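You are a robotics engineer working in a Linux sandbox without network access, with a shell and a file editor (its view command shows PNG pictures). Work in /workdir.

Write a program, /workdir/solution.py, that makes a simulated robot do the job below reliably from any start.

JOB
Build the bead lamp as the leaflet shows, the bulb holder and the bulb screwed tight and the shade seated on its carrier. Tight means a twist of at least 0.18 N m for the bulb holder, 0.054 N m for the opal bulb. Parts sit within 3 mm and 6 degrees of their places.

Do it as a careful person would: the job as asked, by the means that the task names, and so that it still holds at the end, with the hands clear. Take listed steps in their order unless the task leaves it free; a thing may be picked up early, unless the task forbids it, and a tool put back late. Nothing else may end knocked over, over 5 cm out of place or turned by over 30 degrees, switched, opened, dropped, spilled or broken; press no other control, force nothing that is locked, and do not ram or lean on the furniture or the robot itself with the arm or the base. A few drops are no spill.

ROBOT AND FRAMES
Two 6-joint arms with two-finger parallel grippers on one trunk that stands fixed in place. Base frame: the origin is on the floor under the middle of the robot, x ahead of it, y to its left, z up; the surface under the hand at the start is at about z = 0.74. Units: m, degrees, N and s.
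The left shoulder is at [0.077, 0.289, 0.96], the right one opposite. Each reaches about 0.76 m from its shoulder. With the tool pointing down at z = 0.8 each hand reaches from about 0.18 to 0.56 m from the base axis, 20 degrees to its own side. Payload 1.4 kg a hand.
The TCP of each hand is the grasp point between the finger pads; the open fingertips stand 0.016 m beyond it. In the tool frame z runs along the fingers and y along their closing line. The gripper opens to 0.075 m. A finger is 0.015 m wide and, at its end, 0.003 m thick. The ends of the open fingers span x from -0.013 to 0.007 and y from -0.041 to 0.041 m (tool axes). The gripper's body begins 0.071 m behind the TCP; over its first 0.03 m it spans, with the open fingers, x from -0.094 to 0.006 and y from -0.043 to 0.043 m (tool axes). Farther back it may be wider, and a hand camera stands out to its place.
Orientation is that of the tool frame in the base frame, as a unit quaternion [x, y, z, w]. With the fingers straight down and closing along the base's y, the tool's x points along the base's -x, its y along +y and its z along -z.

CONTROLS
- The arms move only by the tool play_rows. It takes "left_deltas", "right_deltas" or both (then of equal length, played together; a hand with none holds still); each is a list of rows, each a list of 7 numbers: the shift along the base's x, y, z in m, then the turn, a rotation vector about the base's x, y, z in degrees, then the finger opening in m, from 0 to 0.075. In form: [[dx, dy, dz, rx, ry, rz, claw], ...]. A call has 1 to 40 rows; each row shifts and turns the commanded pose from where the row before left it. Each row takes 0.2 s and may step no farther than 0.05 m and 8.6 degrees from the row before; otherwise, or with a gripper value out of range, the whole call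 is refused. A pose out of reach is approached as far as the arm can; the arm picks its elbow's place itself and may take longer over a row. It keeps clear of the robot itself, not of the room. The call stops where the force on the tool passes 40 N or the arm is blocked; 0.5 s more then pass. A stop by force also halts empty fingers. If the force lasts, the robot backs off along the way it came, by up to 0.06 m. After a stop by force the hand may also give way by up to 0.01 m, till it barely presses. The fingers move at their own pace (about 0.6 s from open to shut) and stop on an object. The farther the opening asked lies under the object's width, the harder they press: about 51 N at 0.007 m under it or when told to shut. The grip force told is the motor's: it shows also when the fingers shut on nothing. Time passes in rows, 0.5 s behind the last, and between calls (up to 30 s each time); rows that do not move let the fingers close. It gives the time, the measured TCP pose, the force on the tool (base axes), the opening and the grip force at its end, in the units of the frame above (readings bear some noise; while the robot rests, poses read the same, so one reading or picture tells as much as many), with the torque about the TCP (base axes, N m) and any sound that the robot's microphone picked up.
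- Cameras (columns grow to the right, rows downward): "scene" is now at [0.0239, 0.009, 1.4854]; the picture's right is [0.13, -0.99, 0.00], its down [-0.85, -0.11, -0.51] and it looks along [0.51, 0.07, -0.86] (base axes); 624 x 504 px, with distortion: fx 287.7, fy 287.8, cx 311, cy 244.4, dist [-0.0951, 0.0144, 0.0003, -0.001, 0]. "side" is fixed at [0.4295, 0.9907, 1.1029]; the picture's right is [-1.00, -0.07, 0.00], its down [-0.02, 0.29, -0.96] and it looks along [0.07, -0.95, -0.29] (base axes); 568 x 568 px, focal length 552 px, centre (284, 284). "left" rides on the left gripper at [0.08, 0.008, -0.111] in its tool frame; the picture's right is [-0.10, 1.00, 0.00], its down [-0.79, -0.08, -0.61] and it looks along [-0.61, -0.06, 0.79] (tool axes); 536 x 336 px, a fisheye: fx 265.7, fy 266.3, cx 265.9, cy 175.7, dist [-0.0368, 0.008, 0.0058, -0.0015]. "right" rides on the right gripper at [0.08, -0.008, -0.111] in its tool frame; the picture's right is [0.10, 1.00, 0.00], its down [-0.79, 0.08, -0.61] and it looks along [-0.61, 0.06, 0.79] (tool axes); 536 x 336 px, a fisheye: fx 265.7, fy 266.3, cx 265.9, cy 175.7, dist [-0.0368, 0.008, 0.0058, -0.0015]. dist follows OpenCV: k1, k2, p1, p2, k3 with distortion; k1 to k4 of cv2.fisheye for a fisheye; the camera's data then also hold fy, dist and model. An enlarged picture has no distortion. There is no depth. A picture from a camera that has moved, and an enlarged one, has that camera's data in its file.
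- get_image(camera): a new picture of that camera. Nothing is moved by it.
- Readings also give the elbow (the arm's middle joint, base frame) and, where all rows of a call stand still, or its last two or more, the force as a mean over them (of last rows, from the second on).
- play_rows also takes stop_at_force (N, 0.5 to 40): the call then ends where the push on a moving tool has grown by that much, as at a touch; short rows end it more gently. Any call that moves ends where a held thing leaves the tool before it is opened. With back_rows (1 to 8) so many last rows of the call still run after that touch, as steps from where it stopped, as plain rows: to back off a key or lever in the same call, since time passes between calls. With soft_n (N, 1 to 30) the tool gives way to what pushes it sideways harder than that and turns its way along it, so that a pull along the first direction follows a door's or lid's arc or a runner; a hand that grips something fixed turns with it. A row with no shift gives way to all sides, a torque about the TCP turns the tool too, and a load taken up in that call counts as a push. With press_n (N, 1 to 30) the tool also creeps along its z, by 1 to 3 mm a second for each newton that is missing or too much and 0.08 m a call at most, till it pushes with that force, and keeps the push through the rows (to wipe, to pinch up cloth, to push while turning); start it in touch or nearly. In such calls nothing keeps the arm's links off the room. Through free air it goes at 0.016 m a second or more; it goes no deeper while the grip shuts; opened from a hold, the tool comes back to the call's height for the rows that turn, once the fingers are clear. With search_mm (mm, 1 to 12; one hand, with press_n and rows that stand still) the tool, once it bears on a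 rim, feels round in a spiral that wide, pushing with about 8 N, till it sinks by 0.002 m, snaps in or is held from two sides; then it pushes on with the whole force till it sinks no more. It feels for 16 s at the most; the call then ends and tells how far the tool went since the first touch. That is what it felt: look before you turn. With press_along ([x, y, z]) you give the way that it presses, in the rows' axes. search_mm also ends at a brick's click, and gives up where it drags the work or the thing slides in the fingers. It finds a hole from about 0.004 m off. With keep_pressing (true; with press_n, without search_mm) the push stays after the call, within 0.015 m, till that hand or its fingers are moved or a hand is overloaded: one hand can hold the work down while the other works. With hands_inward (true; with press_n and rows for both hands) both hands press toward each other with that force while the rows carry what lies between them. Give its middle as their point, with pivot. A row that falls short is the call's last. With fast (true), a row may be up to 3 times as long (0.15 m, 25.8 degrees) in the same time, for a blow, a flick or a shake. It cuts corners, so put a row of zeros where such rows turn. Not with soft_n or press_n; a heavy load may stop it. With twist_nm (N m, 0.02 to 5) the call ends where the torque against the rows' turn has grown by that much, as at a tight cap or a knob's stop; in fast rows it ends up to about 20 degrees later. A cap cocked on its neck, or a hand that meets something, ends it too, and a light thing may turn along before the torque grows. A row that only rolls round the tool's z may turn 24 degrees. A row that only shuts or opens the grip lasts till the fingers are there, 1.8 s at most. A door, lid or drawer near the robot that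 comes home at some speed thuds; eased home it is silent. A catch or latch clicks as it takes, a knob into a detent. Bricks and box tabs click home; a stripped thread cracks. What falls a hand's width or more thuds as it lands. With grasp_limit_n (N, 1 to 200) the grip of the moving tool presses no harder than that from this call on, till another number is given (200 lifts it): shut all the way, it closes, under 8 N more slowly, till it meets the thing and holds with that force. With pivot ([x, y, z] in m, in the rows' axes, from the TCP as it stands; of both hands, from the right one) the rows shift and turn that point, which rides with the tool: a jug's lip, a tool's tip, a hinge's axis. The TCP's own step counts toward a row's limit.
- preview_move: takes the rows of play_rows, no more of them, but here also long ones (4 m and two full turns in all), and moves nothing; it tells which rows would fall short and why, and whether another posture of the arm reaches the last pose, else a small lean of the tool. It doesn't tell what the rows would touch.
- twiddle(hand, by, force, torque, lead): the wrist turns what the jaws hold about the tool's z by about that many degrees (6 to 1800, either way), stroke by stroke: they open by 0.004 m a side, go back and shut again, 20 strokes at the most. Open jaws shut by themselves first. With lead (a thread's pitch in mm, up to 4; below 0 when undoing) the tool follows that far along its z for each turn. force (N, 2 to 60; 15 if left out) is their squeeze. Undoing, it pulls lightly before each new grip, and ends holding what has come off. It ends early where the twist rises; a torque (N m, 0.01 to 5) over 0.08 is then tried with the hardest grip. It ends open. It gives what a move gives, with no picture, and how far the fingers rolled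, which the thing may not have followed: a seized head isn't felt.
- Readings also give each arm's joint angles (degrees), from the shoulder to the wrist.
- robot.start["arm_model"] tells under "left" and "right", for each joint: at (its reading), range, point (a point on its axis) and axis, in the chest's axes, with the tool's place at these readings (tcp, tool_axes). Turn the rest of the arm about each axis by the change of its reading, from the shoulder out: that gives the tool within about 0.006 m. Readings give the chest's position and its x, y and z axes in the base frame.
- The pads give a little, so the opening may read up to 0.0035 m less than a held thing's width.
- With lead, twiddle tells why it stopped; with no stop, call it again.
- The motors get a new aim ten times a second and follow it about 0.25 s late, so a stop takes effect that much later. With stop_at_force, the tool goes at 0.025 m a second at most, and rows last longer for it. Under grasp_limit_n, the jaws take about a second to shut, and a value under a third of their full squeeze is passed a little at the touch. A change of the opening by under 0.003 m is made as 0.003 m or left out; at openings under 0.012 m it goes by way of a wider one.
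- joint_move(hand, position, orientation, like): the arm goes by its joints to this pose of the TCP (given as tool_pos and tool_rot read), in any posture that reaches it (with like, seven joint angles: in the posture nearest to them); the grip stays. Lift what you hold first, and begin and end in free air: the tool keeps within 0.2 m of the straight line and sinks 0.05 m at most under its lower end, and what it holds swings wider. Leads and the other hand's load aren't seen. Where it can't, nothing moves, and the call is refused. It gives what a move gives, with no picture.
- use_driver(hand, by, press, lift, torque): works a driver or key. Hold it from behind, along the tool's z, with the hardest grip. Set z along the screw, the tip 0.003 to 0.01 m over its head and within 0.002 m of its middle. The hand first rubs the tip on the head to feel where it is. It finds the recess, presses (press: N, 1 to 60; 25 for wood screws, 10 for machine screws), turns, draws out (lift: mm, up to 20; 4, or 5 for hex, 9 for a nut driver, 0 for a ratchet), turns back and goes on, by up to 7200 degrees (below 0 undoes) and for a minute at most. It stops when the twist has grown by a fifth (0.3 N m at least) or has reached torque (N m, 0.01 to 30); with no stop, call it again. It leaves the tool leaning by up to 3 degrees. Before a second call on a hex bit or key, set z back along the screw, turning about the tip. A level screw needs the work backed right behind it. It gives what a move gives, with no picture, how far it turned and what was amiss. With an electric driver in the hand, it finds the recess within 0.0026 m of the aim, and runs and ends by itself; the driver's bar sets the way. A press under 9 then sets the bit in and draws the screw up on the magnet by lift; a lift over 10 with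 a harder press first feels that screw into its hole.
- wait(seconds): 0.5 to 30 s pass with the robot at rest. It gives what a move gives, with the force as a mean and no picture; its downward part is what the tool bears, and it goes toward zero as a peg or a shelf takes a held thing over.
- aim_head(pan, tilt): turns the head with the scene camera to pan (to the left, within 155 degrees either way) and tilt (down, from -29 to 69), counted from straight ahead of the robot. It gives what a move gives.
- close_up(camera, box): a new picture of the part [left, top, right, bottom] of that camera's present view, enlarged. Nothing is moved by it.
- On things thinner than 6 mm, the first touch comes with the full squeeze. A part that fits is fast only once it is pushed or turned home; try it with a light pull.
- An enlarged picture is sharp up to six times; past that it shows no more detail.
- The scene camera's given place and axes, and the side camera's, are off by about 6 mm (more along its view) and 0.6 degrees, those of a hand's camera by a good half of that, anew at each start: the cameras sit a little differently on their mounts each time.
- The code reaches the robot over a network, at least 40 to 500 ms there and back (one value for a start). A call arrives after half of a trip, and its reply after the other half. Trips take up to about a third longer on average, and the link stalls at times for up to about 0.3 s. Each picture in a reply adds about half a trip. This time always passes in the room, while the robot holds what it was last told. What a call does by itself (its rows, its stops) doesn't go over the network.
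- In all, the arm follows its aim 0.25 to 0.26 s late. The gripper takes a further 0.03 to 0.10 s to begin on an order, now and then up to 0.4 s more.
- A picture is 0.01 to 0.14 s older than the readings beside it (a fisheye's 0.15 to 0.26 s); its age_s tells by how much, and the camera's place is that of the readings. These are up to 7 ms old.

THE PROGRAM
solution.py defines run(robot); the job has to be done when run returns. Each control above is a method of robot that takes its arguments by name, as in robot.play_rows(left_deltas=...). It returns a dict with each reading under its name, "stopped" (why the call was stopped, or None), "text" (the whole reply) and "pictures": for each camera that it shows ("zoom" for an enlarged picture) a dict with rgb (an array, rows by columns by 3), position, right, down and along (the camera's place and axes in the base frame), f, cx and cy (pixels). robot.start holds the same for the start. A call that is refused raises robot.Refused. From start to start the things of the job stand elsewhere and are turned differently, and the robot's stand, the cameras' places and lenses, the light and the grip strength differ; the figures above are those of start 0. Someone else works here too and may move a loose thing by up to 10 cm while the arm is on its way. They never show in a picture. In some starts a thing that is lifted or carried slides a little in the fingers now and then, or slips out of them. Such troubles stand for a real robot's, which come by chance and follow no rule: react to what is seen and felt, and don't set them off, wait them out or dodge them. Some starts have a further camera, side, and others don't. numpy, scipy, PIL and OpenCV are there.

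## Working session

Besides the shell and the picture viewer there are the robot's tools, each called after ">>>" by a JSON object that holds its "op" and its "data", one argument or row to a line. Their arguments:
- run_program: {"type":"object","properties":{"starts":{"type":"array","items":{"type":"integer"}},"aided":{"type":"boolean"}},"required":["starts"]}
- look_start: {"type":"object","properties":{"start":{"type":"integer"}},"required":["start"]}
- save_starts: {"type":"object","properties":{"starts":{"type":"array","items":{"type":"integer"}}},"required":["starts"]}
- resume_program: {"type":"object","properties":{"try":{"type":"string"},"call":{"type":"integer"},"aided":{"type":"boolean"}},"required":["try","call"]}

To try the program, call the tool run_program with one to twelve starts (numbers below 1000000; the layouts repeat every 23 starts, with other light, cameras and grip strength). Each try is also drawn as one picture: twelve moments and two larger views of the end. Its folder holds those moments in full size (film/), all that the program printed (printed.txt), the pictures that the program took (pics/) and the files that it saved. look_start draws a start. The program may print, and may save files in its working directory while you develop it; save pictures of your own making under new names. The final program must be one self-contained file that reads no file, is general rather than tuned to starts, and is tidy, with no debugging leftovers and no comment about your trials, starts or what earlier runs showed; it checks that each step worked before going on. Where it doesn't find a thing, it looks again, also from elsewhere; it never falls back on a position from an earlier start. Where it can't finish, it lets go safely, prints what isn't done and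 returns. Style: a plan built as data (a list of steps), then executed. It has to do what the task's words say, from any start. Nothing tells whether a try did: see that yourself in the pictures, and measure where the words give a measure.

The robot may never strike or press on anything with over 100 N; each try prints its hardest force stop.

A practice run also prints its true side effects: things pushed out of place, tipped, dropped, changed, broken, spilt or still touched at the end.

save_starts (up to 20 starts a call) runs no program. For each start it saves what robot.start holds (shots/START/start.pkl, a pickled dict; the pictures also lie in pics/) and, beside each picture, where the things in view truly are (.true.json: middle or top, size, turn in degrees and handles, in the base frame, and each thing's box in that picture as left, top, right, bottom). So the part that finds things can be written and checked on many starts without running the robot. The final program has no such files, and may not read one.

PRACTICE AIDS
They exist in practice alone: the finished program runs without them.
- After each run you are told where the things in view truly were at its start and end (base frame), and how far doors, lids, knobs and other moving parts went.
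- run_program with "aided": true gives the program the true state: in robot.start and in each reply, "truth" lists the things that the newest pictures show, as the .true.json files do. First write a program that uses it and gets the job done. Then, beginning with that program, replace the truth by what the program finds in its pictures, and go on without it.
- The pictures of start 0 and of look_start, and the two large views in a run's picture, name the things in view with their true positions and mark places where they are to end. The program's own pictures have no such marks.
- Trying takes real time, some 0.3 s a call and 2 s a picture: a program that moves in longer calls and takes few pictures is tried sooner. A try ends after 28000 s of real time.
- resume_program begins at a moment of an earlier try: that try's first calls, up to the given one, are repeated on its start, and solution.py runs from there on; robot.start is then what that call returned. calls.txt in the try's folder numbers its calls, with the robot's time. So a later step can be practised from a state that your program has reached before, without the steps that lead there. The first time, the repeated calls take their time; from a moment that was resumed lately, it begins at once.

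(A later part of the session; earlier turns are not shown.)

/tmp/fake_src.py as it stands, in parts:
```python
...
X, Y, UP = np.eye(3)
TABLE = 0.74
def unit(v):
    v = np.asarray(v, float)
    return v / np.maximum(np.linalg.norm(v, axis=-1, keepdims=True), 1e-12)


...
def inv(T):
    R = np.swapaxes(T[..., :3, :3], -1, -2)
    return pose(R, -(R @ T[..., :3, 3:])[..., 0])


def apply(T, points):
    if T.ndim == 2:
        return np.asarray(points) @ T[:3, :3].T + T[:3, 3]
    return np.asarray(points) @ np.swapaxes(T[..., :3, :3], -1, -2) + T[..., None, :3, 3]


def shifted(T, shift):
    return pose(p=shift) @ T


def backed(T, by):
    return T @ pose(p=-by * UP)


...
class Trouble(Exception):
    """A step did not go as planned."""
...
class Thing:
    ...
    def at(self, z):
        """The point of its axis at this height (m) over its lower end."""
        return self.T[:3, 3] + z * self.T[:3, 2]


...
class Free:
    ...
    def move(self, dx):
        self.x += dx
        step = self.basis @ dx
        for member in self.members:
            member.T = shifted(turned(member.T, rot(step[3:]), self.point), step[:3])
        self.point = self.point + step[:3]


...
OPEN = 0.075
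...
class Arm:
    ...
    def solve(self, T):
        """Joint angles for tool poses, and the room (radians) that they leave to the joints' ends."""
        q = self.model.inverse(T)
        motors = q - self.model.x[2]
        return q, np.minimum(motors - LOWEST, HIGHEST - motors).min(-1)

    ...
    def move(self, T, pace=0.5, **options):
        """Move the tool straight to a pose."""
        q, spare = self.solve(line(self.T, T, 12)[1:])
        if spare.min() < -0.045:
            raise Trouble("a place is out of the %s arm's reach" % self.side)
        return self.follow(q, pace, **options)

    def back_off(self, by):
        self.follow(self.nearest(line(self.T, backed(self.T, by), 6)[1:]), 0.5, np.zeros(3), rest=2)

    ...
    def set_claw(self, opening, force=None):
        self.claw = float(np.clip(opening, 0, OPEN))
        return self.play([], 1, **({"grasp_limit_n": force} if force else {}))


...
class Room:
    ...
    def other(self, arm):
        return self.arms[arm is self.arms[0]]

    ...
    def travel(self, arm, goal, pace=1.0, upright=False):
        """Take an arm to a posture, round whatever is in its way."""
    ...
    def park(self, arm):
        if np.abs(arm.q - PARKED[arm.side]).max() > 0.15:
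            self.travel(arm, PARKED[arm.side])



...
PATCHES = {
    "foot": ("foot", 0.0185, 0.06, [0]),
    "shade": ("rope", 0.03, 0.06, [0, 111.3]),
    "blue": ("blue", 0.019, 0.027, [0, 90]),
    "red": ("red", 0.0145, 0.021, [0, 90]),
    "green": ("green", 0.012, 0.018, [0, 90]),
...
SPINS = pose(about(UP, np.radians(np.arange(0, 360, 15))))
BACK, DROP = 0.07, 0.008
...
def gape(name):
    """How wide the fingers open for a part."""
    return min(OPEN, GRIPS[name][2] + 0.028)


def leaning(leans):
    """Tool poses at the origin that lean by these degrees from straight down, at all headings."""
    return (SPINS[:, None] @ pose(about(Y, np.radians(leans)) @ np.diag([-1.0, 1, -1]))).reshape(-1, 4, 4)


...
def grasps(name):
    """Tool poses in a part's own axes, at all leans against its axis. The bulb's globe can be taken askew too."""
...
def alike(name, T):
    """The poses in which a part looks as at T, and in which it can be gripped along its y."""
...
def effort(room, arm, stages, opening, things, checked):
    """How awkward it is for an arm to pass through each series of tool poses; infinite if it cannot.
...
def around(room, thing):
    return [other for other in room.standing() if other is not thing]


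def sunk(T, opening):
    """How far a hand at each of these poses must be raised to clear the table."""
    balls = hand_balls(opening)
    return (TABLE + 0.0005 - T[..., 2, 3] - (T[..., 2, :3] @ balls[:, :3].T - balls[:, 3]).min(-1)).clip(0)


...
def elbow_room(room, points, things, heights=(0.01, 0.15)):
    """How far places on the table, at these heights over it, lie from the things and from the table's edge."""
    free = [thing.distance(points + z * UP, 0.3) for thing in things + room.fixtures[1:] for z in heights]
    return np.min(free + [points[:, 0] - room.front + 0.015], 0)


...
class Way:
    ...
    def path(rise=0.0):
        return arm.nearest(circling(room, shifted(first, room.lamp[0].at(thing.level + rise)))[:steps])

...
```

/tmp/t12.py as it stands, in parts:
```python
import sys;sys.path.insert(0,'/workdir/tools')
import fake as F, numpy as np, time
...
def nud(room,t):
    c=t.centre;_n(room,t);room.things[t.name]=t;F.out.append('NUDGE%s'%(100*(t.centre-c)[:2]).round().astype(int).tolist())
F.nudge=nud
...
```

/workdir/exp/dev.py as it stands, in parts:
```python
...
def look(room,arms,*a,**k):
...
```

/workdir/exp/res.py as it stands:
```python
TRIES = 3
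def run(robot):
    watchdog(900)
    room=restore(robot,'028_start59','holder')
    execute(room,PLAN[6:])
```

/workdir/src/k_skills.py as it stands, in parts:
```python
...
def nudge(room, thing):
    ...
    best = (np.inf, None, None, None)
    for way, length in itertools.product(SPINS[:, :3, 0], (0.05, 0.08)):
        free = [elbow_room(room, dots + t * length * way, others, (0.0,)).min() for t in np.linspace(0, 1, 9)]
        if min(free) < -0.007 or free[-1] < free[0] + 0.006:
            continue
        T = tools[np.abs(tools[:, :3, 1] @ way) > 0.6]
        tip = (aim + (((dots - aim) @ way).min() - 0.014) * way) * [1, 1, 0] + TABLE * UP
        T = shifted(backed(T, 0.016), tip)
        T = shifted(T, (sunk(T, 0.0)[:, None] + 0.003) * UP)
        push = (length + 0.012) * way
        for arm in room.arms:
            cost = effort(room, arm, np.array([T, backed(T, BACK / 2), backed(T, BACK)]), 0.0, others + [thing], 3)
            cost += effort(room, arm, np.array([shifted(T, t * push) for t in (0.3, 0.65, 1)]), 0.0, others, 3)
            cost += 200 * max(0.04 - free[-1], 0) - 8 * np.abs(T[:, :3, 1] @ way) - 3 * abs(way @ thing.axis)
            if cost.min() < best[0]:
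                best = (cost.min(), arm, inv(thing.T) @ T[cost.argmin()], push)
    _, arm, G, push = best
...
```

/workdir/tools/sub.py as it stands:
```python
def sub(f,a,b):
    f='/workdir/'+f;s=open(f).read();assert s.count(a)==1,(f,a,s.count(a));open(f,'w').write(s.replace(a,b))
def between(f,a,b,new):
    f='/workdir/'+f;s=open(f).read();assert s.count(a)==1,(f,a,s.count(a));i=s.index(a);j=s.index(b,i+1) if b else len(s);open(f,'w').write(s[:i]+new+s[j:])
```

```bash
cd /workdir; sed -n 1,34p runs/029_start59/log.txt | cut -c1-230; rm -f view/a.png; python3 - <<'E'
import cv2,numpy as np
ims=[cv2.imread('/workdir/runs/029_start59/look%03d.jpg'%k) for k in (1,2,3,4)]
cv2.imwrite('/workdir/view/a.png',np.vstack([np.hstack(ims[:2]),np.hstack(ims[2:])]))
E
```

```text
SAVED holder 375
>> nudge  holder
  #376 t=523.4 play l1 {'grasp_limit_n': 15} [0.3569, -0.1057, 0.9686] F [1.9, -2.3, -0.1] M [-0.05, -0.01, -0.07] 0.0 0.1  
  #377 t=528.0 play l19  [0.3153, 0.0254, 0.8318] F [-0.9, -0.3, 2.0] M [0.07, 0.05, 0.13] 0.0 0.0  
     miss [-0.4, 0.6, 1.8, 0.1, -0.1, 0.2] dq [18.7, -14.3, 78.1, -86.6, -37.4, 30.7] lag [0.27, 0.93, 0.2, -0.81, -0.9, 0.64] lev [28.0, 21.0, 11.0]
look1 l [1.0, 0.0, -0.5, 0.1, -0.0, 0.1] hol97 foo92 cre73 blo92 car87 blu46  {'hol': [-1.2, 1.5, -0.0]} 0.2s | car off [-0.1, 0.1] lev 146.2 tilt 0.0 ERR [0.1, -0.4, -0.1] tilt 0 yaw 0.0/-35.0 ft 0
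  #379 t=530.8 play l9  [0.3202, -0.0077, 0.8104] F [-0.8, 1.9, 2.8] M [0.03, 0.03, -0.04] 0.0 0.0  
     miss [-1.1, 0.7, -0.4, 0.2, 0.1, 0.4] dq [-3.7, 9.7, -5.8, -4.4, 1.5, -0.6] lag [0.02, 0.96, -0.79, -0.59, -0.47, 0.11] lev [31.0, 20.0, 11.0]
look2 l [0.1, 0.2, -0.2, 0.0, -0.1, -0.0] hol95 foo85 cre46 blo100 car100 blu52   0.1s | car off [-0.1, 0.0] lev 146.2 tilt 0.0 ERR [0.2, -0.6, -0.1] tilt 0 yaw 0.0/-35.0 ft 0
  #381 t=533.1 play l7  [0.3255, -0.035, 0.7969] F [-2.3, 2.1, 3.3] M [0.02, 0.02, -0.02] 0.0 0.0  
     miss [-0.7, 0.3, 0.5, -0.2, 0.2, -0.4] dq [-2.8, 6.5, -5.3, -2.1, 1.4, -1.2] lag [-0.31, 0.95, -0.68, -0.75, 0.38, -0.18] lev [34.0, 19.0, 11.0]
  #382 t=539.5 play l29  [0.4196, -0.0079, 0.7948] F [-3.6, 1.1, 3.0] M [-0.02, -0.05, 0.05] 0.0 0.0  
     miss [1.2, -0.2, 1.1, -0.1, -0.8, -0.5] dq [12.2, 5.7, -15.9, 15.2, -9.3, 10.0] lag [0.15, 0.95, -0.62, 0.13, -0.37, -0.1] lev [39.0, 22.0, 10.0]
  #383 t=540.8 play l3  [0.4097, -0.0109, 0.7917] F [2.7, -1.4, -3.4] M [0.02, 0.05, -0.05] 0.0 0.0  
     miss [-1.0, 1.0, -3.9, 0.3, 0.4, 0.1] dq [-0.9, -0.1, 1.6, -1.5, 0.8, -0.8] lag [-0.21, -0.77, 0.09, -0.65, 0.14, -0.05] lev [38.0, 22.0, 10.0]
  #384 t=543.0 play l8  [0.4011, 0.0509, 0.8282] F [2.0, -2.7, -1.8] M [-0.02, -0.06, 0.08] 0.0 0.1  
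     miss [2.4, -1.9, 3.7, -0.5, -1.2, -0.5] dq [7.9, -13.0, 8.5, 8.4, -6.1, 7.7] lag [0.26, -0.42, 0.2, 0.67, -0.33, 0.35] lev [34.0, 22.0, 9.0]
  #385 t=544.3 play l1  [0.3991, 0.0525, 0.8266] F [1.2, -1.2, -2.0] M [-0.01, -0.02, 0.01] 0.0749 0.1  
  #386 t=551.1 play l31  [0.1573, 0.4554, 1.0114] F [1.3, 2.4, 1.7] M [-0.07, -0.03, 0.01] 0.0749 0.0  
     miss [-0.5, 0.7, 3.6, -0.0, 0.1, 0.5] dq [78.3, -39.9, -25.6, 107.3, 45.1, -36.7] lag [0.04, -0.78, 1.14, -0.95, 0.24, -0.22] lev [18.0, 24.0, -1.0]
SURVEY 1 front 0.286 {'shade': [0.404, 0.258, 0.806, 0], 'blue': [0.363, -0.108, 0.781, 0], 'red': [0.363, -0.108, 0.848, 0], 'block': [0.556, -0.181, 0.751, 0], 'bulb': [0.438, -0.27, 0.758, 71], 'carrier': [0.363, -0.108, 0.894,
>> nudge  holder
  #394 t=562.0 play l1 {'grasp_limit_n': 15} [0.1569, 0.4546, 1.011] F [1.4, 1.3, 0.6] M [-0.07, 0.03, -0.04] 0.0003 0.0  
  #395 t=568.9 play l31  [0.3137, 0.0268, 0.83] F [0.3, -0.9, 2.8] M [0.07, 0.05, 0.11] 0.0003 0.1  
     miss [-2.5, 2.1, -0.4, 0.6, 0.2, -0.3] dq [-91.1, 31.4, 42.0, -122.3, -33.8, 22.4] lag [0.17, 1.2, 0.73, -1.62, -0.56, 0.03] lev [28.0, 21.0, 11.0]
look3 l [0.6, 0.2, 0.1, 0.0, -0.1, 0.1] cre60 foo100 hol100 blo92 car91 blu50   0.2s | car off [-0.1, 0.0] lev 146.1 tilt 0.0 ERR [0.2, -0.5, -0.0] tilt 0 yaw 0.0/-35.0 ft 0
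  #397 t=571.7 play l9  [0.3197, -0.0082, 0.8098] F [-1.5, 3.1, 2.3] M [0.06, 0.05, -0.03] 0.0003 0.1  
     miss [-2.8, 1.7, -1.5, -0.0, 0.2, 0.4] dq [-3.8, 10.1, -5.7, -6.0, 1.6, -2.2] lag [-0.13, 1.0, -0.75, -0.42, -0.08, -0.18] lev [31.0, 19.0, 11.0]
look4 l [0.4, -0.1, -0.2, -0.0, -0.0, 0.0] cre46 foo65 hol95 blo100 car100 blu48   0.1s | car off [-0.1, -0.0] lev 146.1 tilt 0.0 ERR [0.1, -0.4, 0.0] tilt 0 yaw 0.0/-35.0 ft 0
  #399 t=574.1 play l7  [0.3261, -0.0366, 0.7982] F [-0.9, 3.0, 3.2] M [0.05, 0.01, -0.04] 0.0003 0.0  
     miss [-0.7, -0.8, 0.7, -0.1, -0.1, -0.2] dq [-2.9, 6.0, -5.7, -1.2, 1.8, -1.2] lag [-0.08, 1.11, -0.65, -0.42, 0.09, -0.28] lev [34.0, 20.0, 11.0]
  #400 t=580.6 play l29  [0.4193, -0.0085, 0.7953] F [-3.6, 1.2, 1.6] M [-0.01, -0.04, 0.07] 0.0003 0.0  
     miss [0.3, -0.2, 0.6, -0.4, -0.3, 0.2] dq [12.4, 5.9, -15.6, 14.5, -9.6, 9.0] lag [0.27, 1.03, -1.05, 1.38, -0.81, 0.91] lev [39.0, 22.0, 10.0]
  #401 t=581.8 play l3  [0.4085, -0.0128, 0.7928] F [2.3, -1.7, -1.9] M [0.0, 0.05, -0.06] 0.0003 0.1  
```

View /workdir/view/a.png

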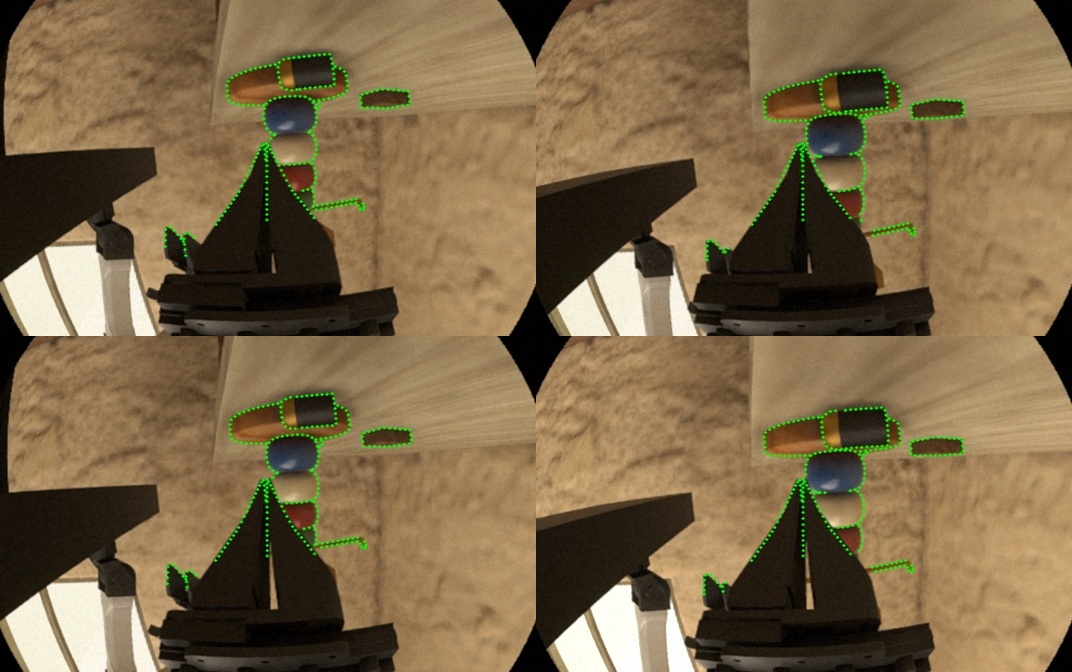

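```bash
cd /workdir; cat > /tmp/p4.py <<'E'
import sys;sys.path.insert(0,'/workdir/tools')
from sub import *
sub('src/k_skills.py','T = shifted(T, (sunk(T, 0.0)[:, None] + 0.003) * UP)','T = shifted(T, (sunk(T, 0.0)[:, None].clip(0, 0.009) + 0.003) * UP)')
E
python3 /tmp/p4.py; (timeout 500 python3 /tmp/t12.py 1 40 > /tmp/f1.txt 2>&1 & timeout 500 python3 /tmp/t12.py 2 40 > /tmp/f2.txt 2>&1; wait; cat /tmp/f1.txt /tmp/f2.txt | cut -c1-160 | sort -k2,2 -k4,4n | grep -E "FAIL|NUDGE.*NUDGE|Error"; cat /tmp/f1.txt /tmp/f2.txt | wc -l); sh tools/mk.sh exp/res.py
```

```text
start51 bulb at 138 [0.25 0.17]  FAIL no hand can get at the bulb 1s
start47 bulb at 223 [ 0.23 -0.16]  FAIL no hand can get at the bulb 1s
start56 bulb at 227 [ 0.23 -0.09]  FAIL no hand can get at the bulb 1s
start51 bulb at 230 [0.26 0.06]  FAIL no hand can get at the bulb 1s
start55 bulb at 274 [ 0.33 -0.02]  FAIL no hand can get at the bulb 3s
start55 bulb at 276 [ 0.33 -0.01]  FAIL no hand can get at the bulb 3s
start46 bulb at 282 [ 0.36 -0.17]  FAIL no hand can get at the bulb 3s
start47 cream at 223 [ 0.23 -0.17]  FAIL no hand can get at the cream 1s
start52 green at 146 [ 0.21 -0.07]  FAIL no hand can get at the green 1s
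start48 green at 310 [ 0.43 -0.17] NUDGE[-4, -4] NUDGE[-5, -3] greR8 ok 2s
start53 holder at  37 [0.44 0.11] NUDGE[8, -5] NUDGE[6, 0] holL29 holR14 ok 7s
start48 holder at  92 [ 0.38 -0.03] NUDGE[9, 0] NUDGE[6, -2] NUDGE[6, 2] holR44 ok 6s
start55 holder at  98 [0.33 0.15] NUDGE[-6, 0] NUDGE[8, 5] holL2 holL38 ok 6s
start48 holder at 140 [ 0.31 -0.06]  FAIL no hand can get at the holder 1s
start54 holder at 142 [0.31 0.01]  FAIL no hand can get at the holder 1s
start53 holder at 151 [0.31 0.1 ]  FAIL no hand can get at the holder 1s
start47 holder at 152 [ 0.23 -0.07]  FAIL no hand can get at the holder 1s
start51 holder at 252 [0.31 0.04]  FAIL no hand can get at the holder 2s
start52 holder at 347 [ 0.36 -0.13]  FAIL no hand can get at the holder 3s
60
2457 solution.py
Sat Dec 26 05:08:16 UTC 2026
```

>>> {"op": "resume_program", "data": {
  "try": "runs/028_start59",
  "call": 375,
  "aided": true
}}

```text
start 59: the program ran to its end; ended at 1346 s after 442 calls; force stops 0; side effects: none; picture: runs/030_start59/film.png
truly, at the start (base frame, m): weighted lamp foot middle [0.518, 0.062, 0.825], turned -5.0 degrees; blue lamp bead middle [0.642, 0.109, 0.759], turned 100.0 degrees; cream lamp bead middle [0.389, 0.167, 0.756], turned 113.0 degrees; red lamp bead middle [0.418, 0.26, 0.754], turned 13.0 degrees; green lamp bead middle [0.715, 0.001, 0.752], turned 125.0 degrees; brass shade carrier middle [0.503, 0.472, 0.748], turned 62.0 degrees; coiled rope shade middle [0.567, -0.372, 0.806], turned -42.0 degrees; bulb holder middle [0.374, 0.059, 0.753], turned 155.0 degrees; opal bulb middle [0.383, -0.093, 0.757], turned 119.0 degrees; drilled bulb block middle [0.57, -0.18, 0.751], turned -90.0 degrees
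truly, at the end (base frame, m): weighted lamp foot middle [0.384, -0.111, 0.825], turned -47.0 degrees; blue lamp bead middle [0.384, -0.111, 0.781], turned 40.0 degrees; cream lamp bead middle [0.383, -0.112, 0.816], turned 144.0 degrees; red lamp bead middle [0.383, -0.112, 0.847], turned -49.0 degrees; green lamp bead middle [0.383, -0.112, 0.874], turned 91.0 degrees; brass shade carrier middle [0.383, -0.112, 0.894], turned -12.0 degrees; coiled rope shade middle [0.383, -0.111, 0.955], turned 9.0 degrees; bulb holder middle [0.384, -0.111, 0.923], turned -109.0 degrees; opal bulb middle [0.384, -0.111, 0.962], turned 177.0 degrees
TROUBLE t=636 no hand can get the holder to its place @ screw>thread>hover>fetch>start
The lamp is built.
```

```bash
cd /workdir; grep -E "^(SURVEY|TROUB|STEP|>> (take|put|rake|nudge))" runs/030_start59/log.txt | sed -E "s/^(SURVEY [0-9]+).*('foot': [^]]*\]).*('holder': [^]]*\]).*/\1 \2 \3/" | cut -c1-200; sed -n 1,16p runs/030_start59/log.txt | cut -c1-200; rm -f view/a.png; python3 - <<'E'
import cv2,numpy as np
ims=[cv2.imread('/workdir/runs/030_start59/look%03d.jpg'%k)[:336,:536] for k in (2,4,6,8)]
cv2.imwrite('/workdir/view/a.png',np.vstack([np.hstack(ims[:2]),np.hstack(ims[2:])]))
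E
```

```text
>> nudge  holder
SURVEY 1 'foot': [0.363, -0.108, 0.825, 1] 'holder': [0.427, 0.012, 0.753, 90]
>> nudge  holder
SURVEY 2 'foot': [0.363, -0.108, 0.825, 0] 'holder': [0.454, -0.01, 0.753, 90]
>> nudge  holder
SURVEY 3 'foot': [0.363, -0.107, 0.825, 0] 'holder': [0.485, -0.025, 0.753, 90]
TROUBLE t=636 no hand can get the holder to its place @ screw>thread>hover>fetch>start
SURVEY 4 'foot': [0.363, -0.107, 0.825, 0] 'holder': [0.485, -0.025, 0.753, 90]
>> nudge  holder
SURVEY 5 'foot': [0.363, -0.107, 0.825, 0] 'holder': [0.538, -0.017, 0.753, 90]
>> nudge  holder
SURVEY 6 'foot': [0.363, -0.107, 0.825, 0] 'holder': [0.589, -0.005, 0.753, 90]
>> take  right holder  
>> put_down  right 
>> take  left holder  
STEP holder True t=1046 dt=529 real=409 cpu=35
>> take  right bulb  
STEP bulb True t=1289 dt=243 real=605 cpu=47
>> take  right shade  
STEP shade True t=1335 dt=46 real=642 cpu=50
SAVED holder 375
>> nudge  holder
  #376 t=522.9 play l1 {'grasp_limit_n': 15} [0.3573, -0.1062, 0.9693] F [2.6, -3.3, 0.7] M [-0.03, 0.01, -0.07] 0.0 0.1  
  #377 t=527.2 play l18  [0.3015, -0.0049, 0.8196] F [-0.7, 0.5, 2.0] M [0.07, 0.01, 0.04] 0.0 0.0  
     miss [-1.2, -0.8, 2.4, -0.2, 0.0, -0.0] dq [5.5, -13.7, 72.8, -77.9, -13.2, 15.6] lag [-0.04, 0.82, 0.32, -0.72, 0.22, -0.07] lev [31.0, 23.0, 11.0]
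look1 l [-0.0, 0.2, -0.4, -0.0, -0.0, -0.0] blo100 hol92 blu41 foo100  {'hol': [-1.7, 2.3, 0.5]} 0.1s | car off [-0.1, 0.0] lev 146.1 tilt 0.0 ERR [0.4, -0.4, -0.2] tilt 0 yaw 0.0/-35.0 ft 0
  #379 t=530.0 play l9  [0.3135, -0.0299, 0.7922] F [-1.6, 3.4, 3.5] M [0.01, 0.04, -0.06] 0.0 0.0  
     miss [-1.0, 1.4, 0.0, 0.1, 0.0, -0.2] dq [-2.3, 10.6, -5.6, -5.2, 3.7, -1.5] lag [-0.17, 0.89, -0.79, -0.5, 0.37, -0.31] lev [33.0, 21.0, 11.0]
look2 l [0.2, -0.2, -0.5, -0.0, -0.1, -0.0] blo100 hol93 blu45 foo97   0.1s | car off [-0.1, -0.0] lev 146.1 tilt 0.0 ERR [0.7, -0.5, -0.3] tilt 0 yaw 0.0/-35.0 ft 0
  #381 t=532.5 play l8  [0.3265, -0.053, 0.7736] F [-0.9, 1.5, 2.0] M [0.03, 0.02, -0.04] 0.0 0.0  
     miss [0.3, 0.3, 0.6, 0.0, 0.2, -0.2] dq [-1.6, 7.4, -6.6, -0.8, 3.4, -2.0] lag [-0.37, 0.97, -0.54, -1.0, 0.75, -0.4] lev [36.0, 21.0, 11.0]
  #382 t=538.7 play l28  [0.413, -0.0045, 0.7724] F [-3.5, 1.5, 3.2] M [-0.05, -0.07, 0.05] 0.0 0.0  
     miss [2.5, -1.9, 1.7, -0.1, -0.7, 0.1] dq [14.8, 3.0, -6.5, 4.0, -10.5, 10.1] lag [0.35, 0.81, -0.33, 0.24, -0.68, 0.37] lev [38.0, 22.0, 11.0]
  #383 t=539.9 play l3  [0.4053, -0.0098, 0.7717] F [1.7, -0.8, -2.4] M [0.02, 0.02, -0.08] 0.0 0.0  
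     miss [0.6, 0.8, -1.6, 0.4, 0.2, 0.4] dq [-1.2, -0.1, 0.5, -0.1, 1.4, -0.9] lag [-0.23, -0.49, 0.51, -1.44, 0.17, -0.19] lev [38.0, 22.0, 11.0]
  #384 t=542.4 play l9  [0.3775, 0.0357, 0.8178] F [1.5, -2.9, -2.1] M [-0.04, -0.06, 0.09] 0.0 0.1  
```

View /workdir/view/a.png

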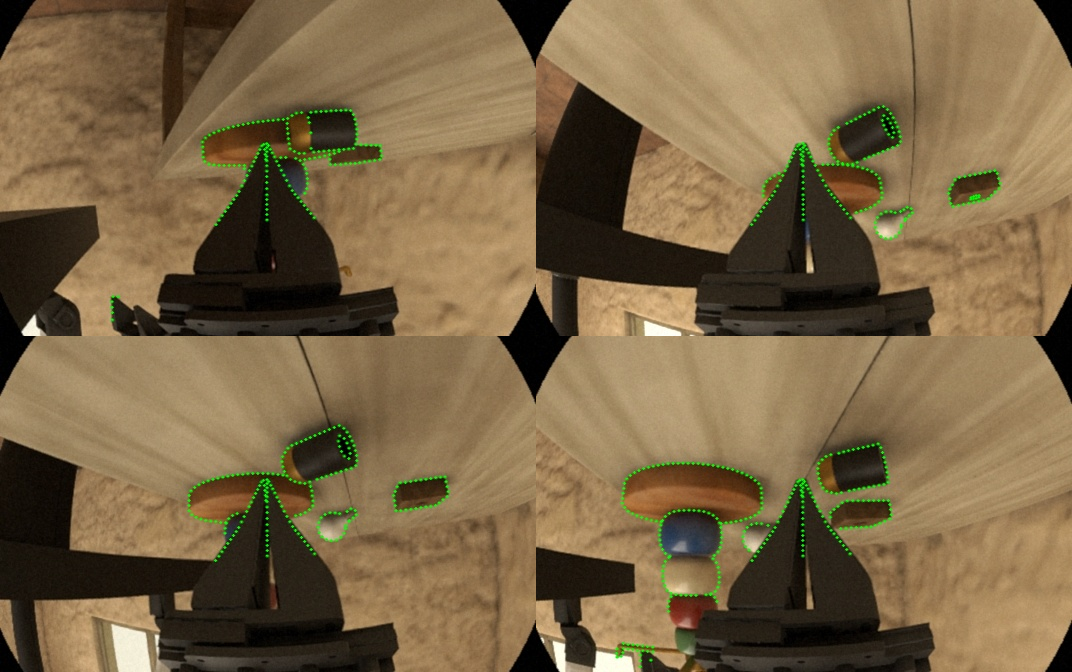

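```bash
cd /workdir; cat > /tmp/p4.py <<'E'
import sys;sys.path.insert(0,'/workdir/tools')
from sub import *
between('src/k_skills.py','def graspable','def rake','''def grasp_effort(room, thing, P, others):
    """The least effort of getting a hand to a part at pose P between these other things."""
    T = (alike(thing.name, P)[None] @ grasps(thing.name)[:, None]).reshape(-1, 4, 4)
    stages = np.array([T, backed(T, BACK / 2), backed(T, BACK), shifted(T, 0.03 * UP)])
    return min(effort(room, arm, stages, gape(thing.name), others, 3).min() for arm in room.arms)


def pushes(room, thing):
    """Ways to push a part over the table with the shut fingers: their cost, the arm, the tool's pose and the shift."""
    others, dots = around(room, thing), apply(thing.T, thing.dots)
    aim, tools = thing.at(PATCHES[thing.name][1]), backed(leaning(np.arange(-60, 61, 10)), 0.016)
    for way in SPINS[:, :3, 0]:
        tip = (aim + (((dots - aim) @ way).min() - 0.014) * way) * [1, 1, 0] + TABLE * UP
        T = shifted(tools[np.abs(tools[:, :3, 1] @ way) > 0.6], tip)
        T = shifted(T, (sunk(T, 0.0)[:, None].clip(0, 0.009) + 0.003) * UP)
        stages = np.array([T, backed(T, BACK / 2), backed(T, BACK)])
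        costs = np.array([effort(room, arm, stages, 0.0, others + [thing], 3) for arm in room.arms])
        costs -= 8 * np.abs(T[:, :3, 1] @ way) + 3 * abs(way @ thing.axis)
        for length in (0.03, 0.06, 0.09, 0.12):
            steps = np.outer(length - np.array([0.02, 0.01, 0.0]), way)
            free = [elbow_room(room, dots + step, others, (0.0,)).min() for step in steps]
            if min(free) < -0.007 or np.isinf(costs).all():
                break
            stages = np.array([shifted(T, step + 0.012 * way) for step in steps[1:]])
            costs += np.array([effort(room, arm, stages, 0.0, others, 2) for arm in room.arms]) / 4
            side, best = np.unravel_index(costs.argmin(), costs.shape)
            after = min(grasp_effort(room, thing, shifted(thing.T, steps[-1]), others), 30)
            yield costs.min() + after + 300 * max(0.04 - free[-1], 0), room.arms[side], T[best], steps[-1] + 0.012 * way


def nudge(room, thing):
    """Push a part that is hemmed in out into the open."""
    cost, arm, T, push = min(pushes(room, thing), key=lambda way: way[0], default=[np.inf] * 4)
    if np.isinf(cost):
        raise Trouble("no hand can get at the %s" % thing.name)
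    G = inv(thing.T) @ T
    room.park(room.other(arm))
    arm.set_claw(0.0, 15)
    room.travel(arm, arm.solve(backed(T, BACK))[0])
    for back, thing.doubt in ((0.03, 0.006), (0.0, 0.002)):
        look(room, [arm], thing)
        arm.move(backed(thing.T @ G, back), 0.3, rest=2)
    arm.move(shifted(thing.T @ G, push), 0.1, free=False)
    del room.things[thing.name]
    arm.move(shifted(arm.T, -0.008 * unit(push)), 0.2)
    arm.back_off(BACK)
    arm.set_claw(OPEN)


''')
between('src/n_run.py','        if name == "foot" or thing in room.lamp or graspable','            nudge(room','''        if name == "foot" or thing in room.lamp or grasp_effort(room, thing, thing.T, around(room, thing)) < np.inf:
            break
        if name in ("carrier", "shade") or grasp_effort(room, thing, thing.T, []) < np.inf:
''')
E
python3 /tmp/p4.py; sed -i 's/c=t.centre;_n(room,t);room.things\[t.name\]=t;/c=t.centre;p=min(F.pushes(room,t),key=lambda w:w[0],default=[0]*4)[3];_n(room,t);t.T=shifted(t.T,p-0.012*unit(p));room.things[t.name]=t;/' /tmp/t12.py; (timeout 560 python3 /tmp/t12.py 1 40 > /tmp/f1.txt 2>&1 & timeout 560 python3 /tmp/t12.py 2 40 > /tmp/f2.txt 2>&1; wait; cat /tmp/f1.txt /tmp/f2.txt | cut -c1-160 | sort -k2,2 -k4,4n | grep -E "FAIL|NUDGE.*NUDGE|Error|holder"; cat /tmp/f1.txt /tmp/f2.txt | wc -l)
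```

```text
start51 bulb at 138 [0.25 0.17] NUDGE[3, 2] NUDGE[2, 2] bulL14 ok 10s
start47 bulb at 223 [ 0.23 -0.16]  FAIL no hand can get at the bulb 5s
start56 bulb at 227 [ 0.23 -0.09]  FAIL no hand can get at the bulb 5s
start54 bulb at 248 [ 0.36 -0.11] NUDGE[3, -2] NUDGE[5, -3] bulR10 ok 17s
start55 bulb at 274 [ 0.33 -0.02] NUDGE[3, 0] NUDGE[3, 0] bulR3 ok 20s
start55 bulb at 276 [ 0.33 -0.01] NUDGE[3, 1] FAIL no hand can get at the bulb 13s
start46 bulb at 282 [ 0.36 -0.17] NUDGE[-3, -2] NUDGE[-3, 2] NUDGE[-3, 2] FAIL no hand can get the bulb to its place 21s
start47 cream at 223 [ 0.23 -0.17] NUDGE[-1, 3] FAIL no hand can get at the cream 6s
start52 green at 146 [ 0.21 -0.07] NUDGE[0, -3] FAIL no hand can get at the green 7s
start53 holder at  37 [0.44 0.11] NUDGE[8, -5] NUDGE[3, 0] holL21 holL26 ok 10s
start47 holder at  73 [ 0.33 -0.04] NUDGE[9, -2] holR15 holR39 ok 14s
start48 holder at  92 [ 0.38 -0.03] NUDGE[12, 0] NUDGE[6, 2] holR41 ok 15s
start55 holder at  98 [0.33 0.15] NUDGE[-3, -1] FAIL no hand can get at the holder 8s
start55 holder at 114 [0.31 0.15] NUDGE[12, 3] holL11 holL39 ok 10s
start48 holder at 140 [ 0.31 -0.06] NUDGE[4, 4] NUDGE[10, 6] holL5 ok 16s
start54 holder at 142 [0.31 0.01] NUDGE[-2, -3] FAIL no hand can get at the holder 12s
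start53 holder at 151 [0.31 0.1 ] NUDGE[3, 1] FAIL no hand can get at the holder 11s
start47 holder at 152 [ 0.23 -0.07]  FAIL no hand can get at the holder 4s
start51 holder at 252 [0.31 0.04] NUDGE[-3, 2] NUDGE[3, -2] NUDGE[-3, 2] FAIL no hand can get the holder to its place 19s
start47 holder at 299 [ 0.33 -0.18] NUDGE[-6, -6] holR29 ok 8s
start52 holder at 321 [ 0.34 -0.17] NUDGE[-5, -8] holR42 holL39 ok 11s
start52 holder at 347 [ 0.36 -0.13]  FAIL no hand can get at the holder 5s
start53 holder at 349 [0.46 0.03] NUDGE[3, 5] holL50 ok 4s
60
```

```bash
cd /workdir; ls; ls src tools exp; wc -l src/*.py; ls runs | tail -20
```

```text
exp
log.txt
pics
runs
shots
solution.py
src
start0
tools
view
exp:
collect.py
dev.py
e1.py
e10.py
e2.py
e3.py
e4.py
e5.py
e6.py
e7.py
e8.py
e9.py
full.py
prims.py
res.py
watchdog.py

src:
a_geom.py
b_view.py
c_shapes.py
d_fit.py
e_arm.py
f_room.py
g_look.py
h_scene.py
i_grasp.py
j_plan.py
k_skills.py
l_mount.py
m_screw.py
n_run.py

tools:
build.py
chains.py
cl.sh
common.py
fake.py
hand0.py
handposes.pkl
kin0.py
lagcmp.py
lg.sh
mk.sh
mont.py
mos.py
off.py
offers.py
regress.py
relook.py
replay.py
shapes.pkl
shapes0.py
slips.py
sm.sh
sub.py
sv.py
t1.py
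t2.py
t3.py
t4.py
t5.py
t6.py
t7.py
t8.py
tsurvey.py
worst.py
ws.py
    89 src/a_geom.py
   100 src/b_view.py
   173 src/c_shapes.py
   198 src/d_fit.py
   320 src/e_arm.py
   148 src/f_room.py
   195 src/g_look.py
   231 src/h_scene.py
   138 src/i_grasp.py
   146 src/j_plan.py
   205 src/k_skills.py
   159 src/l_mount.py
    92 src/m_screw.py
   155 src/n_run.py
  2349 total
027_start18
027_start19
027_start20
027_start22
027_start36
027_start6
028_start46
028_start47
028_start48
028_start49
028_start50
028_start51
028_start52
028_start53
028_start54
028_start55
028_start56
028_start59
029_start59
030_start59
```

```bash
cd /workdir; cat tools/build.py; cat tools/mk.sh; cat exp/full.py; cat src/n_run.py
```

```text
import sys,re
parts=sys.argv[1:]
out=[]
for p in parts:
    t=open(p).read()
    t=re.sub(r'^from [a-z]_\w+ import \*\n','',t,flags=re.M)
    out.append(t.strip('\n'))
open('/workdir/solution.py','w').write('\n\n\n'.join(out)+'\n')
cd /workdir; python3 tools/build.py src/[a-z]_*.py exp/watchdog.py exp/dev.py "$@" && (cd /tmp; PYTHONDONTWRITEBYTECODE=1 python3 -c "import sys;sys.path.insert(0,'/workdir');import solution") && wc -l solution.py; date
TRIES = 4
def run(robot):
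    watchdog(2400)
    execute(Room(Spy(robot)),PLAN)
from m_screw import *

PLAN = [
    ("stand the foot", stand, "foot"),
    ("thread the blue bead", thread, "blue"),
    ("thread the cream bead", thread, "cream"),
    ("thread the red bead", thread, "red"),
    ("thread the green bead", thread, "green"),
    ("put on the shade carrier", thread, "carrier"),
    ("screw on the bulb holder", screw, "holder"),
    ("screw in the bulb", screw, "bulb"),
    ("seat the shade", cover, "shade"),
]
TRIES = 6


def search_lamp(room, name):
    """Look from the side whether a part that is not on the table has got onto the lamp."""
    point = room.lamp[0].at(LEVELS[name][2] + 0.02)
    thing = Thing(name, SHAPES[name], pose(p=room.lamp[0].at(LEVELS[name][1])))
    for arm in sorted(room.arms, key=lambda arm: np.linalg.norm(arm.origin[:3, 3] - point)):
        room.things[name] = thing
        q = watch_posture(room, arm, point, room.other(arm).q[None])
        if q is not None:
            room.travel(arm, q)
            if seen_on_lamp(room, [arm], thing):
                return
            room.park(arm)
        del room.things[name]


def search_table(room, name):
    """Search the table for a part through the hands' cameras, from several sides."""
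    for arm, side in zip(room.arms, (1, -1)):
        for turn, out in ((50, 20), (20, 30), (-10, 15), (35, -5)):
            room.travel(arm, np.radians([side * turn, out, 10 - 0.5 * out, 50, 0, 0]))
            look(room, [arm])
            find_missing(room, Eye(room, arm).views[0])
            if name in room.things:
                return
        room.park(arm)


def locate(room, name):
    """The part of this name, searched for if its place is not known."""
    if name not in room.things:
        survey(room)
    if name not in room.things and room.lamp:
        search_lamp(room, name)
    if name not in room.things:
        search_table(room, name)
    if name not in room.things:
        raise Trouble("the %s is nowhere to be seen" % name)
    return room.things[name]


def within_reach(room, name):
    """The part of this name, pushed into the open or drawn nearer if no hand can get at it."""
    for _ in range(3):
        thing = locate(room, name)
        if name == "foot" or thing in room.lamp or grasp_effort(room, thing, thing.T, around(room, thing)) < np.inf:
            break
        if name in ("carrier", "shade") or grasp_effort(room, thing, thing.T, []) < np.inf:
            nudge(room, thing)
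        else:
            rake(room, thing, locate(room, "shade"))
    return locate(room, name)


def askew(room, arm):
    """Poses of the held part on the table at whatever tilt leaves the hand upright or leaning a little."""
    thing, poses = arm.held, leaning(np.arange(-45, 46, 15)) @ arm.grip
    poses = np.array([grounded(thing, shifted(T, -apply(T, thing.middle))) for T in poses])
    return [shifted(poses, spot) for spot in free_spots(room, thing)]


def set_aside(room, arm):
    """Put the held part down: right below if there is room, and askew if it can't be set straight."""
    thing = arm.held
    if room.lamp and np.linalg.norm(off_axis(room, thing)) < 0.04:
        rise = max(0.0, LEVELS[thing.name][0] + 0.03 - thing.level)
        arm.follow(arm.nearest(line(arm.T, shifted(arm.T, rise * UP), 8)[1:]), 0.3)
    room.park(room.other(arm))
    below = at_rest(thing)
    free = elbow_room(room, apply(below, thing.dots), around(room, thing)).min()
    for poses, most in (([below[None]] * int(free > 0.01), 15), (stops(room, thing), 15), (askew(room, arm), np.inf)):
        if poses:
            poses = np.vstack(poses)
            tilts = np.degrees(np.arccos(poses[:, 2, 2:3].clip(-1, 1))) - PATCHES[thing.name][3]
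            P, cost = best_leaving(room, arm, poses, 0.2 * np.abs(tilts).min(1))
            if cost < most:
                return put_down(room, arm, P)
    raise Trouble("there is no place to put the %s down" % thing.name)


def free_hand(room, arm):
    """Put down what a hand holds, and open it."""
    if arm.held is not None:
        set_aside(room, arm)
    elif arm.claw < OPEN:
        arm.model.burden(False)
        arm.set_claw(min(OPEN, arm.opening + 0.025) if arm.claw == 0 else arm.claw)
        arm.back_off(0.03)
        arm.set_claw(OPEN)


def recover(room):
    """Free the hands and take a fresh look at everything."""
    for arm in room.arms:
        free_hand(room, arm)
    survey(room)


def report(trouble):
    print("Trouble: %s." % trouble)


def perform(room, action, name):
    """Do one step of the plan, starting it afresh where it goes wrong. Gives whether it is done."""
    for attempt in range(TRIES):
        try:
            if room.head is None:
                begin(room)
            elif attempt:
                recover(room)
            action(room, within_reach(room, name))
            return True
        except Exception as trouble:
            report(trouble)
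    return False


def withdraw(room):
    """Leave both hands empty and clear of the table."""
    for action, arm in itertools.product((free_hand, Room.park), room.arms):
        for _ in range(2):
            try:
                action(room, arm)
                break
            except Exception as trouble:
                report(trouble)


def execute(room, steps):
    for number, (_, action, name) in enumerate(steps):
        if not perform(room, action, name):
            print("Given up. Not done: %s." % ", ".join(step[0] for step in steps[number:]))
            break
    else:
        print("The lamp is built.")
    withdraw(room)


def run(robot):
    execute(Room(robot), PLAN)
```

```bash
cd /workdir; cat tools/fake.py | head -80; nproc; python3 tools/build.py src/[a-z]_*.py; wc -l solution.py; python3 -m pyflakes solution.py 2>&1 | head; awk 'length>120' solution.py | wc -l
```

```text
"""Kinematic dry run of the whole plan on stored layouts."""
import sys,os,time,pickle,traceback;sys.path.insert(0,'/workdir/tools')
os.environ['OMP_NUM_THREADS']='1';os.environ['OPENBLAS_NUM_THREADS']='1'
import glob,re
import numpy as np
src='\n'.join(re.sub(r'^from [a-z]_\w+ import \*\n','',open(f).read(),flags=re.M) for f in sorted(glob.glob('/workdir/src/[a-z]_*.py')))
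open('/tmp/fake_src.py','w').write(src);exec(compile(src,'/tmp/fake_src.py','exec'))
FRICTION*=1e-3;STIFFNESS*=1e6
out=[]
class Fake:
    Refused=KeyError
    def __init__(s):
        s.start=pickle.load(open('/workdir/shots/0/start.pkl','rb'));s.t=0;s.calls=0;s.width=0.03;s.open={'left':.075,'right':.075};s.turned=0;s.worst=1
    def play_rows(s,grasp_limit_n=None,**k):
        (key,rows),=k.items();side=key[:-7];arm=[a for a in s.room.arms if a.side==side][0];T=arm.reading.copy()
        for r in rows: T=pose(rot(np.radians(r[3:6]))@T[:3,:3],T[:3,3]+r[:3])
        s.t+=0.2*len(rows)+0.8;s.calls+=1
        s.open[side]=rows[-1][6] or s.width
        m=0.07
        if s.screwing is not None and rows[-1][6]==0 and arm.held is None:
            th=s.screwing;th.T=shifted(th.T,UP*THREADS[th.name][2]*sum(r[5] for r in rows)/360)
            if th.level<LEVELS[th.name][2]: th.T[2,3]=TABLE+LEVELS[th.name][2];m=0.5
        return {'stopped':None,'text':'',side+'_tool_rot':Rotation.from_matrix(T[:3,:3]).as_quat(),side+'_tool_pos':T[:3,3],side+'_opening':s.open[side],side+'_moment':[0,0,m]}
    screwing=None
def look(room,arms,*a,**k):
    room.square_up();room.robot.t+=0.7*len(arms);room.robot.pics+=len(arms)
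    for a in arms: a.carry()
    return {t:1.0 for t in room.things.values()}
def survey(room):
    for a in room.arms:
        if a.held is None: room.park(a)
_take,_stroke,_cw,_lower,_bs=take,stroke,call_watcher,lower,best_stroke
def take(room,arm,thing,P,G):
    room.robot.width=GRIPS[thing.name][2];room.robot.screwing=None
    out.append('%s%s%d'%(thing.name[:3],arm.side[0].upper(),angle((P@G)[:3,2],-UP)));return _take(room,arm,thing,P,G)
def best_stroke(room,thing):
    r=_bs(room,thing);room.robot.screwing=thing;room.robot.width=GRIPS[thing.name][2];out.append('[%s%d/%d]'%(r[0].side[0].upper(),r[2]*STEP,angle(r[1][:3,2],-UP)));return r
def call_watcher(room,arm,*a):
    r=_cw(room,arm,*a);out[-1]+='>%d'%angle(arm.T[:3,2],-UP)+('' if len(r)>1 else '!');return r
def lower(room,arm):
    _lower(room,arm);out[-1]+='_%d'%(1000*(arm.held.level-LEVELS[arm.held.name][2]))
_rake=rake
def rake(room,t,sh):
    out.append('RAKE');_rake(room,t,sh);room.things[t.name]=t;out.append(str(t.centre[:2].round(2)))
def make(s):
    f=Fake();f.pics=0;room=f.room=Room(f)
    for a in room.arms: a.model.x*=0;a.motors=a.command=PARKED[a.side];a.reading=a.origin@chain(a.motors)[0]
    Ts,room.front,fx=pickle.load(open('/workdir/shots/layout%d.pkl'%s,'rb'))
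    room.things={n:Thing(n,SHAPES[n],T) for n,T in Ts.items()};room.fixtures+=[Thing('leaflet',[Piece(p,None)],T) for p,T in fx]
    return room
if __name__=='__main__':
  for s in map(int,sys.argv[1:]):
    t0=time.time();out.clear();room=make(s);f=room.robot
    for words,action,name in PLAN:
        try:
            action(room,within_reach(room,name))
            if name=='foot': out.append(str(room.lamp[0].T[:2,3].round(2)))
        except Trouble as e:
            out.append('TROUBLE(%s: %s)'%(name,e))
            if os.environ.get('TB'): traceback.print_exc()
            break
    else: withdraw(room)
    print(s,' '.join(out),'| %ds %dc %dp cpu%d'%(f.t,f.calls,f.pics,time.time()-t0),flush=True)
def load(run,name):
    d=pickle.load(open('/workdir/runs/%s/%s.pkl'%(run,name),'rb'));f=Fake();f.pics=0
    f.start=pickle.load(open('/workdir/runs/%s/foot.pkl'%run,'rb'))['start'];room=f.room=Room(f)
    room.things={n:Thing(n,SHAPES[n],T) for n,T in d['things'].items()};room.lamp=[room.things[n] for n in d['lamp']];room.front=d['front'];room.head=d['head']
    room.fixtures+=[Thing('leaflet',[Piece(p,None)],T) for p,T in d['fixtures']]
    for a,s in zip(room.arms,d['arms']):
        a.model.x,a.model.P=s.pop('x'),s.pop('P');h=s.pop('held');a.__dict__.update(s);a.held=room.things[h] if h else None
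        a.command=a.motors.copy();a.bias*=0
    return room
2
2343 solution.py
python3.13: No module named pyflakes
7
```

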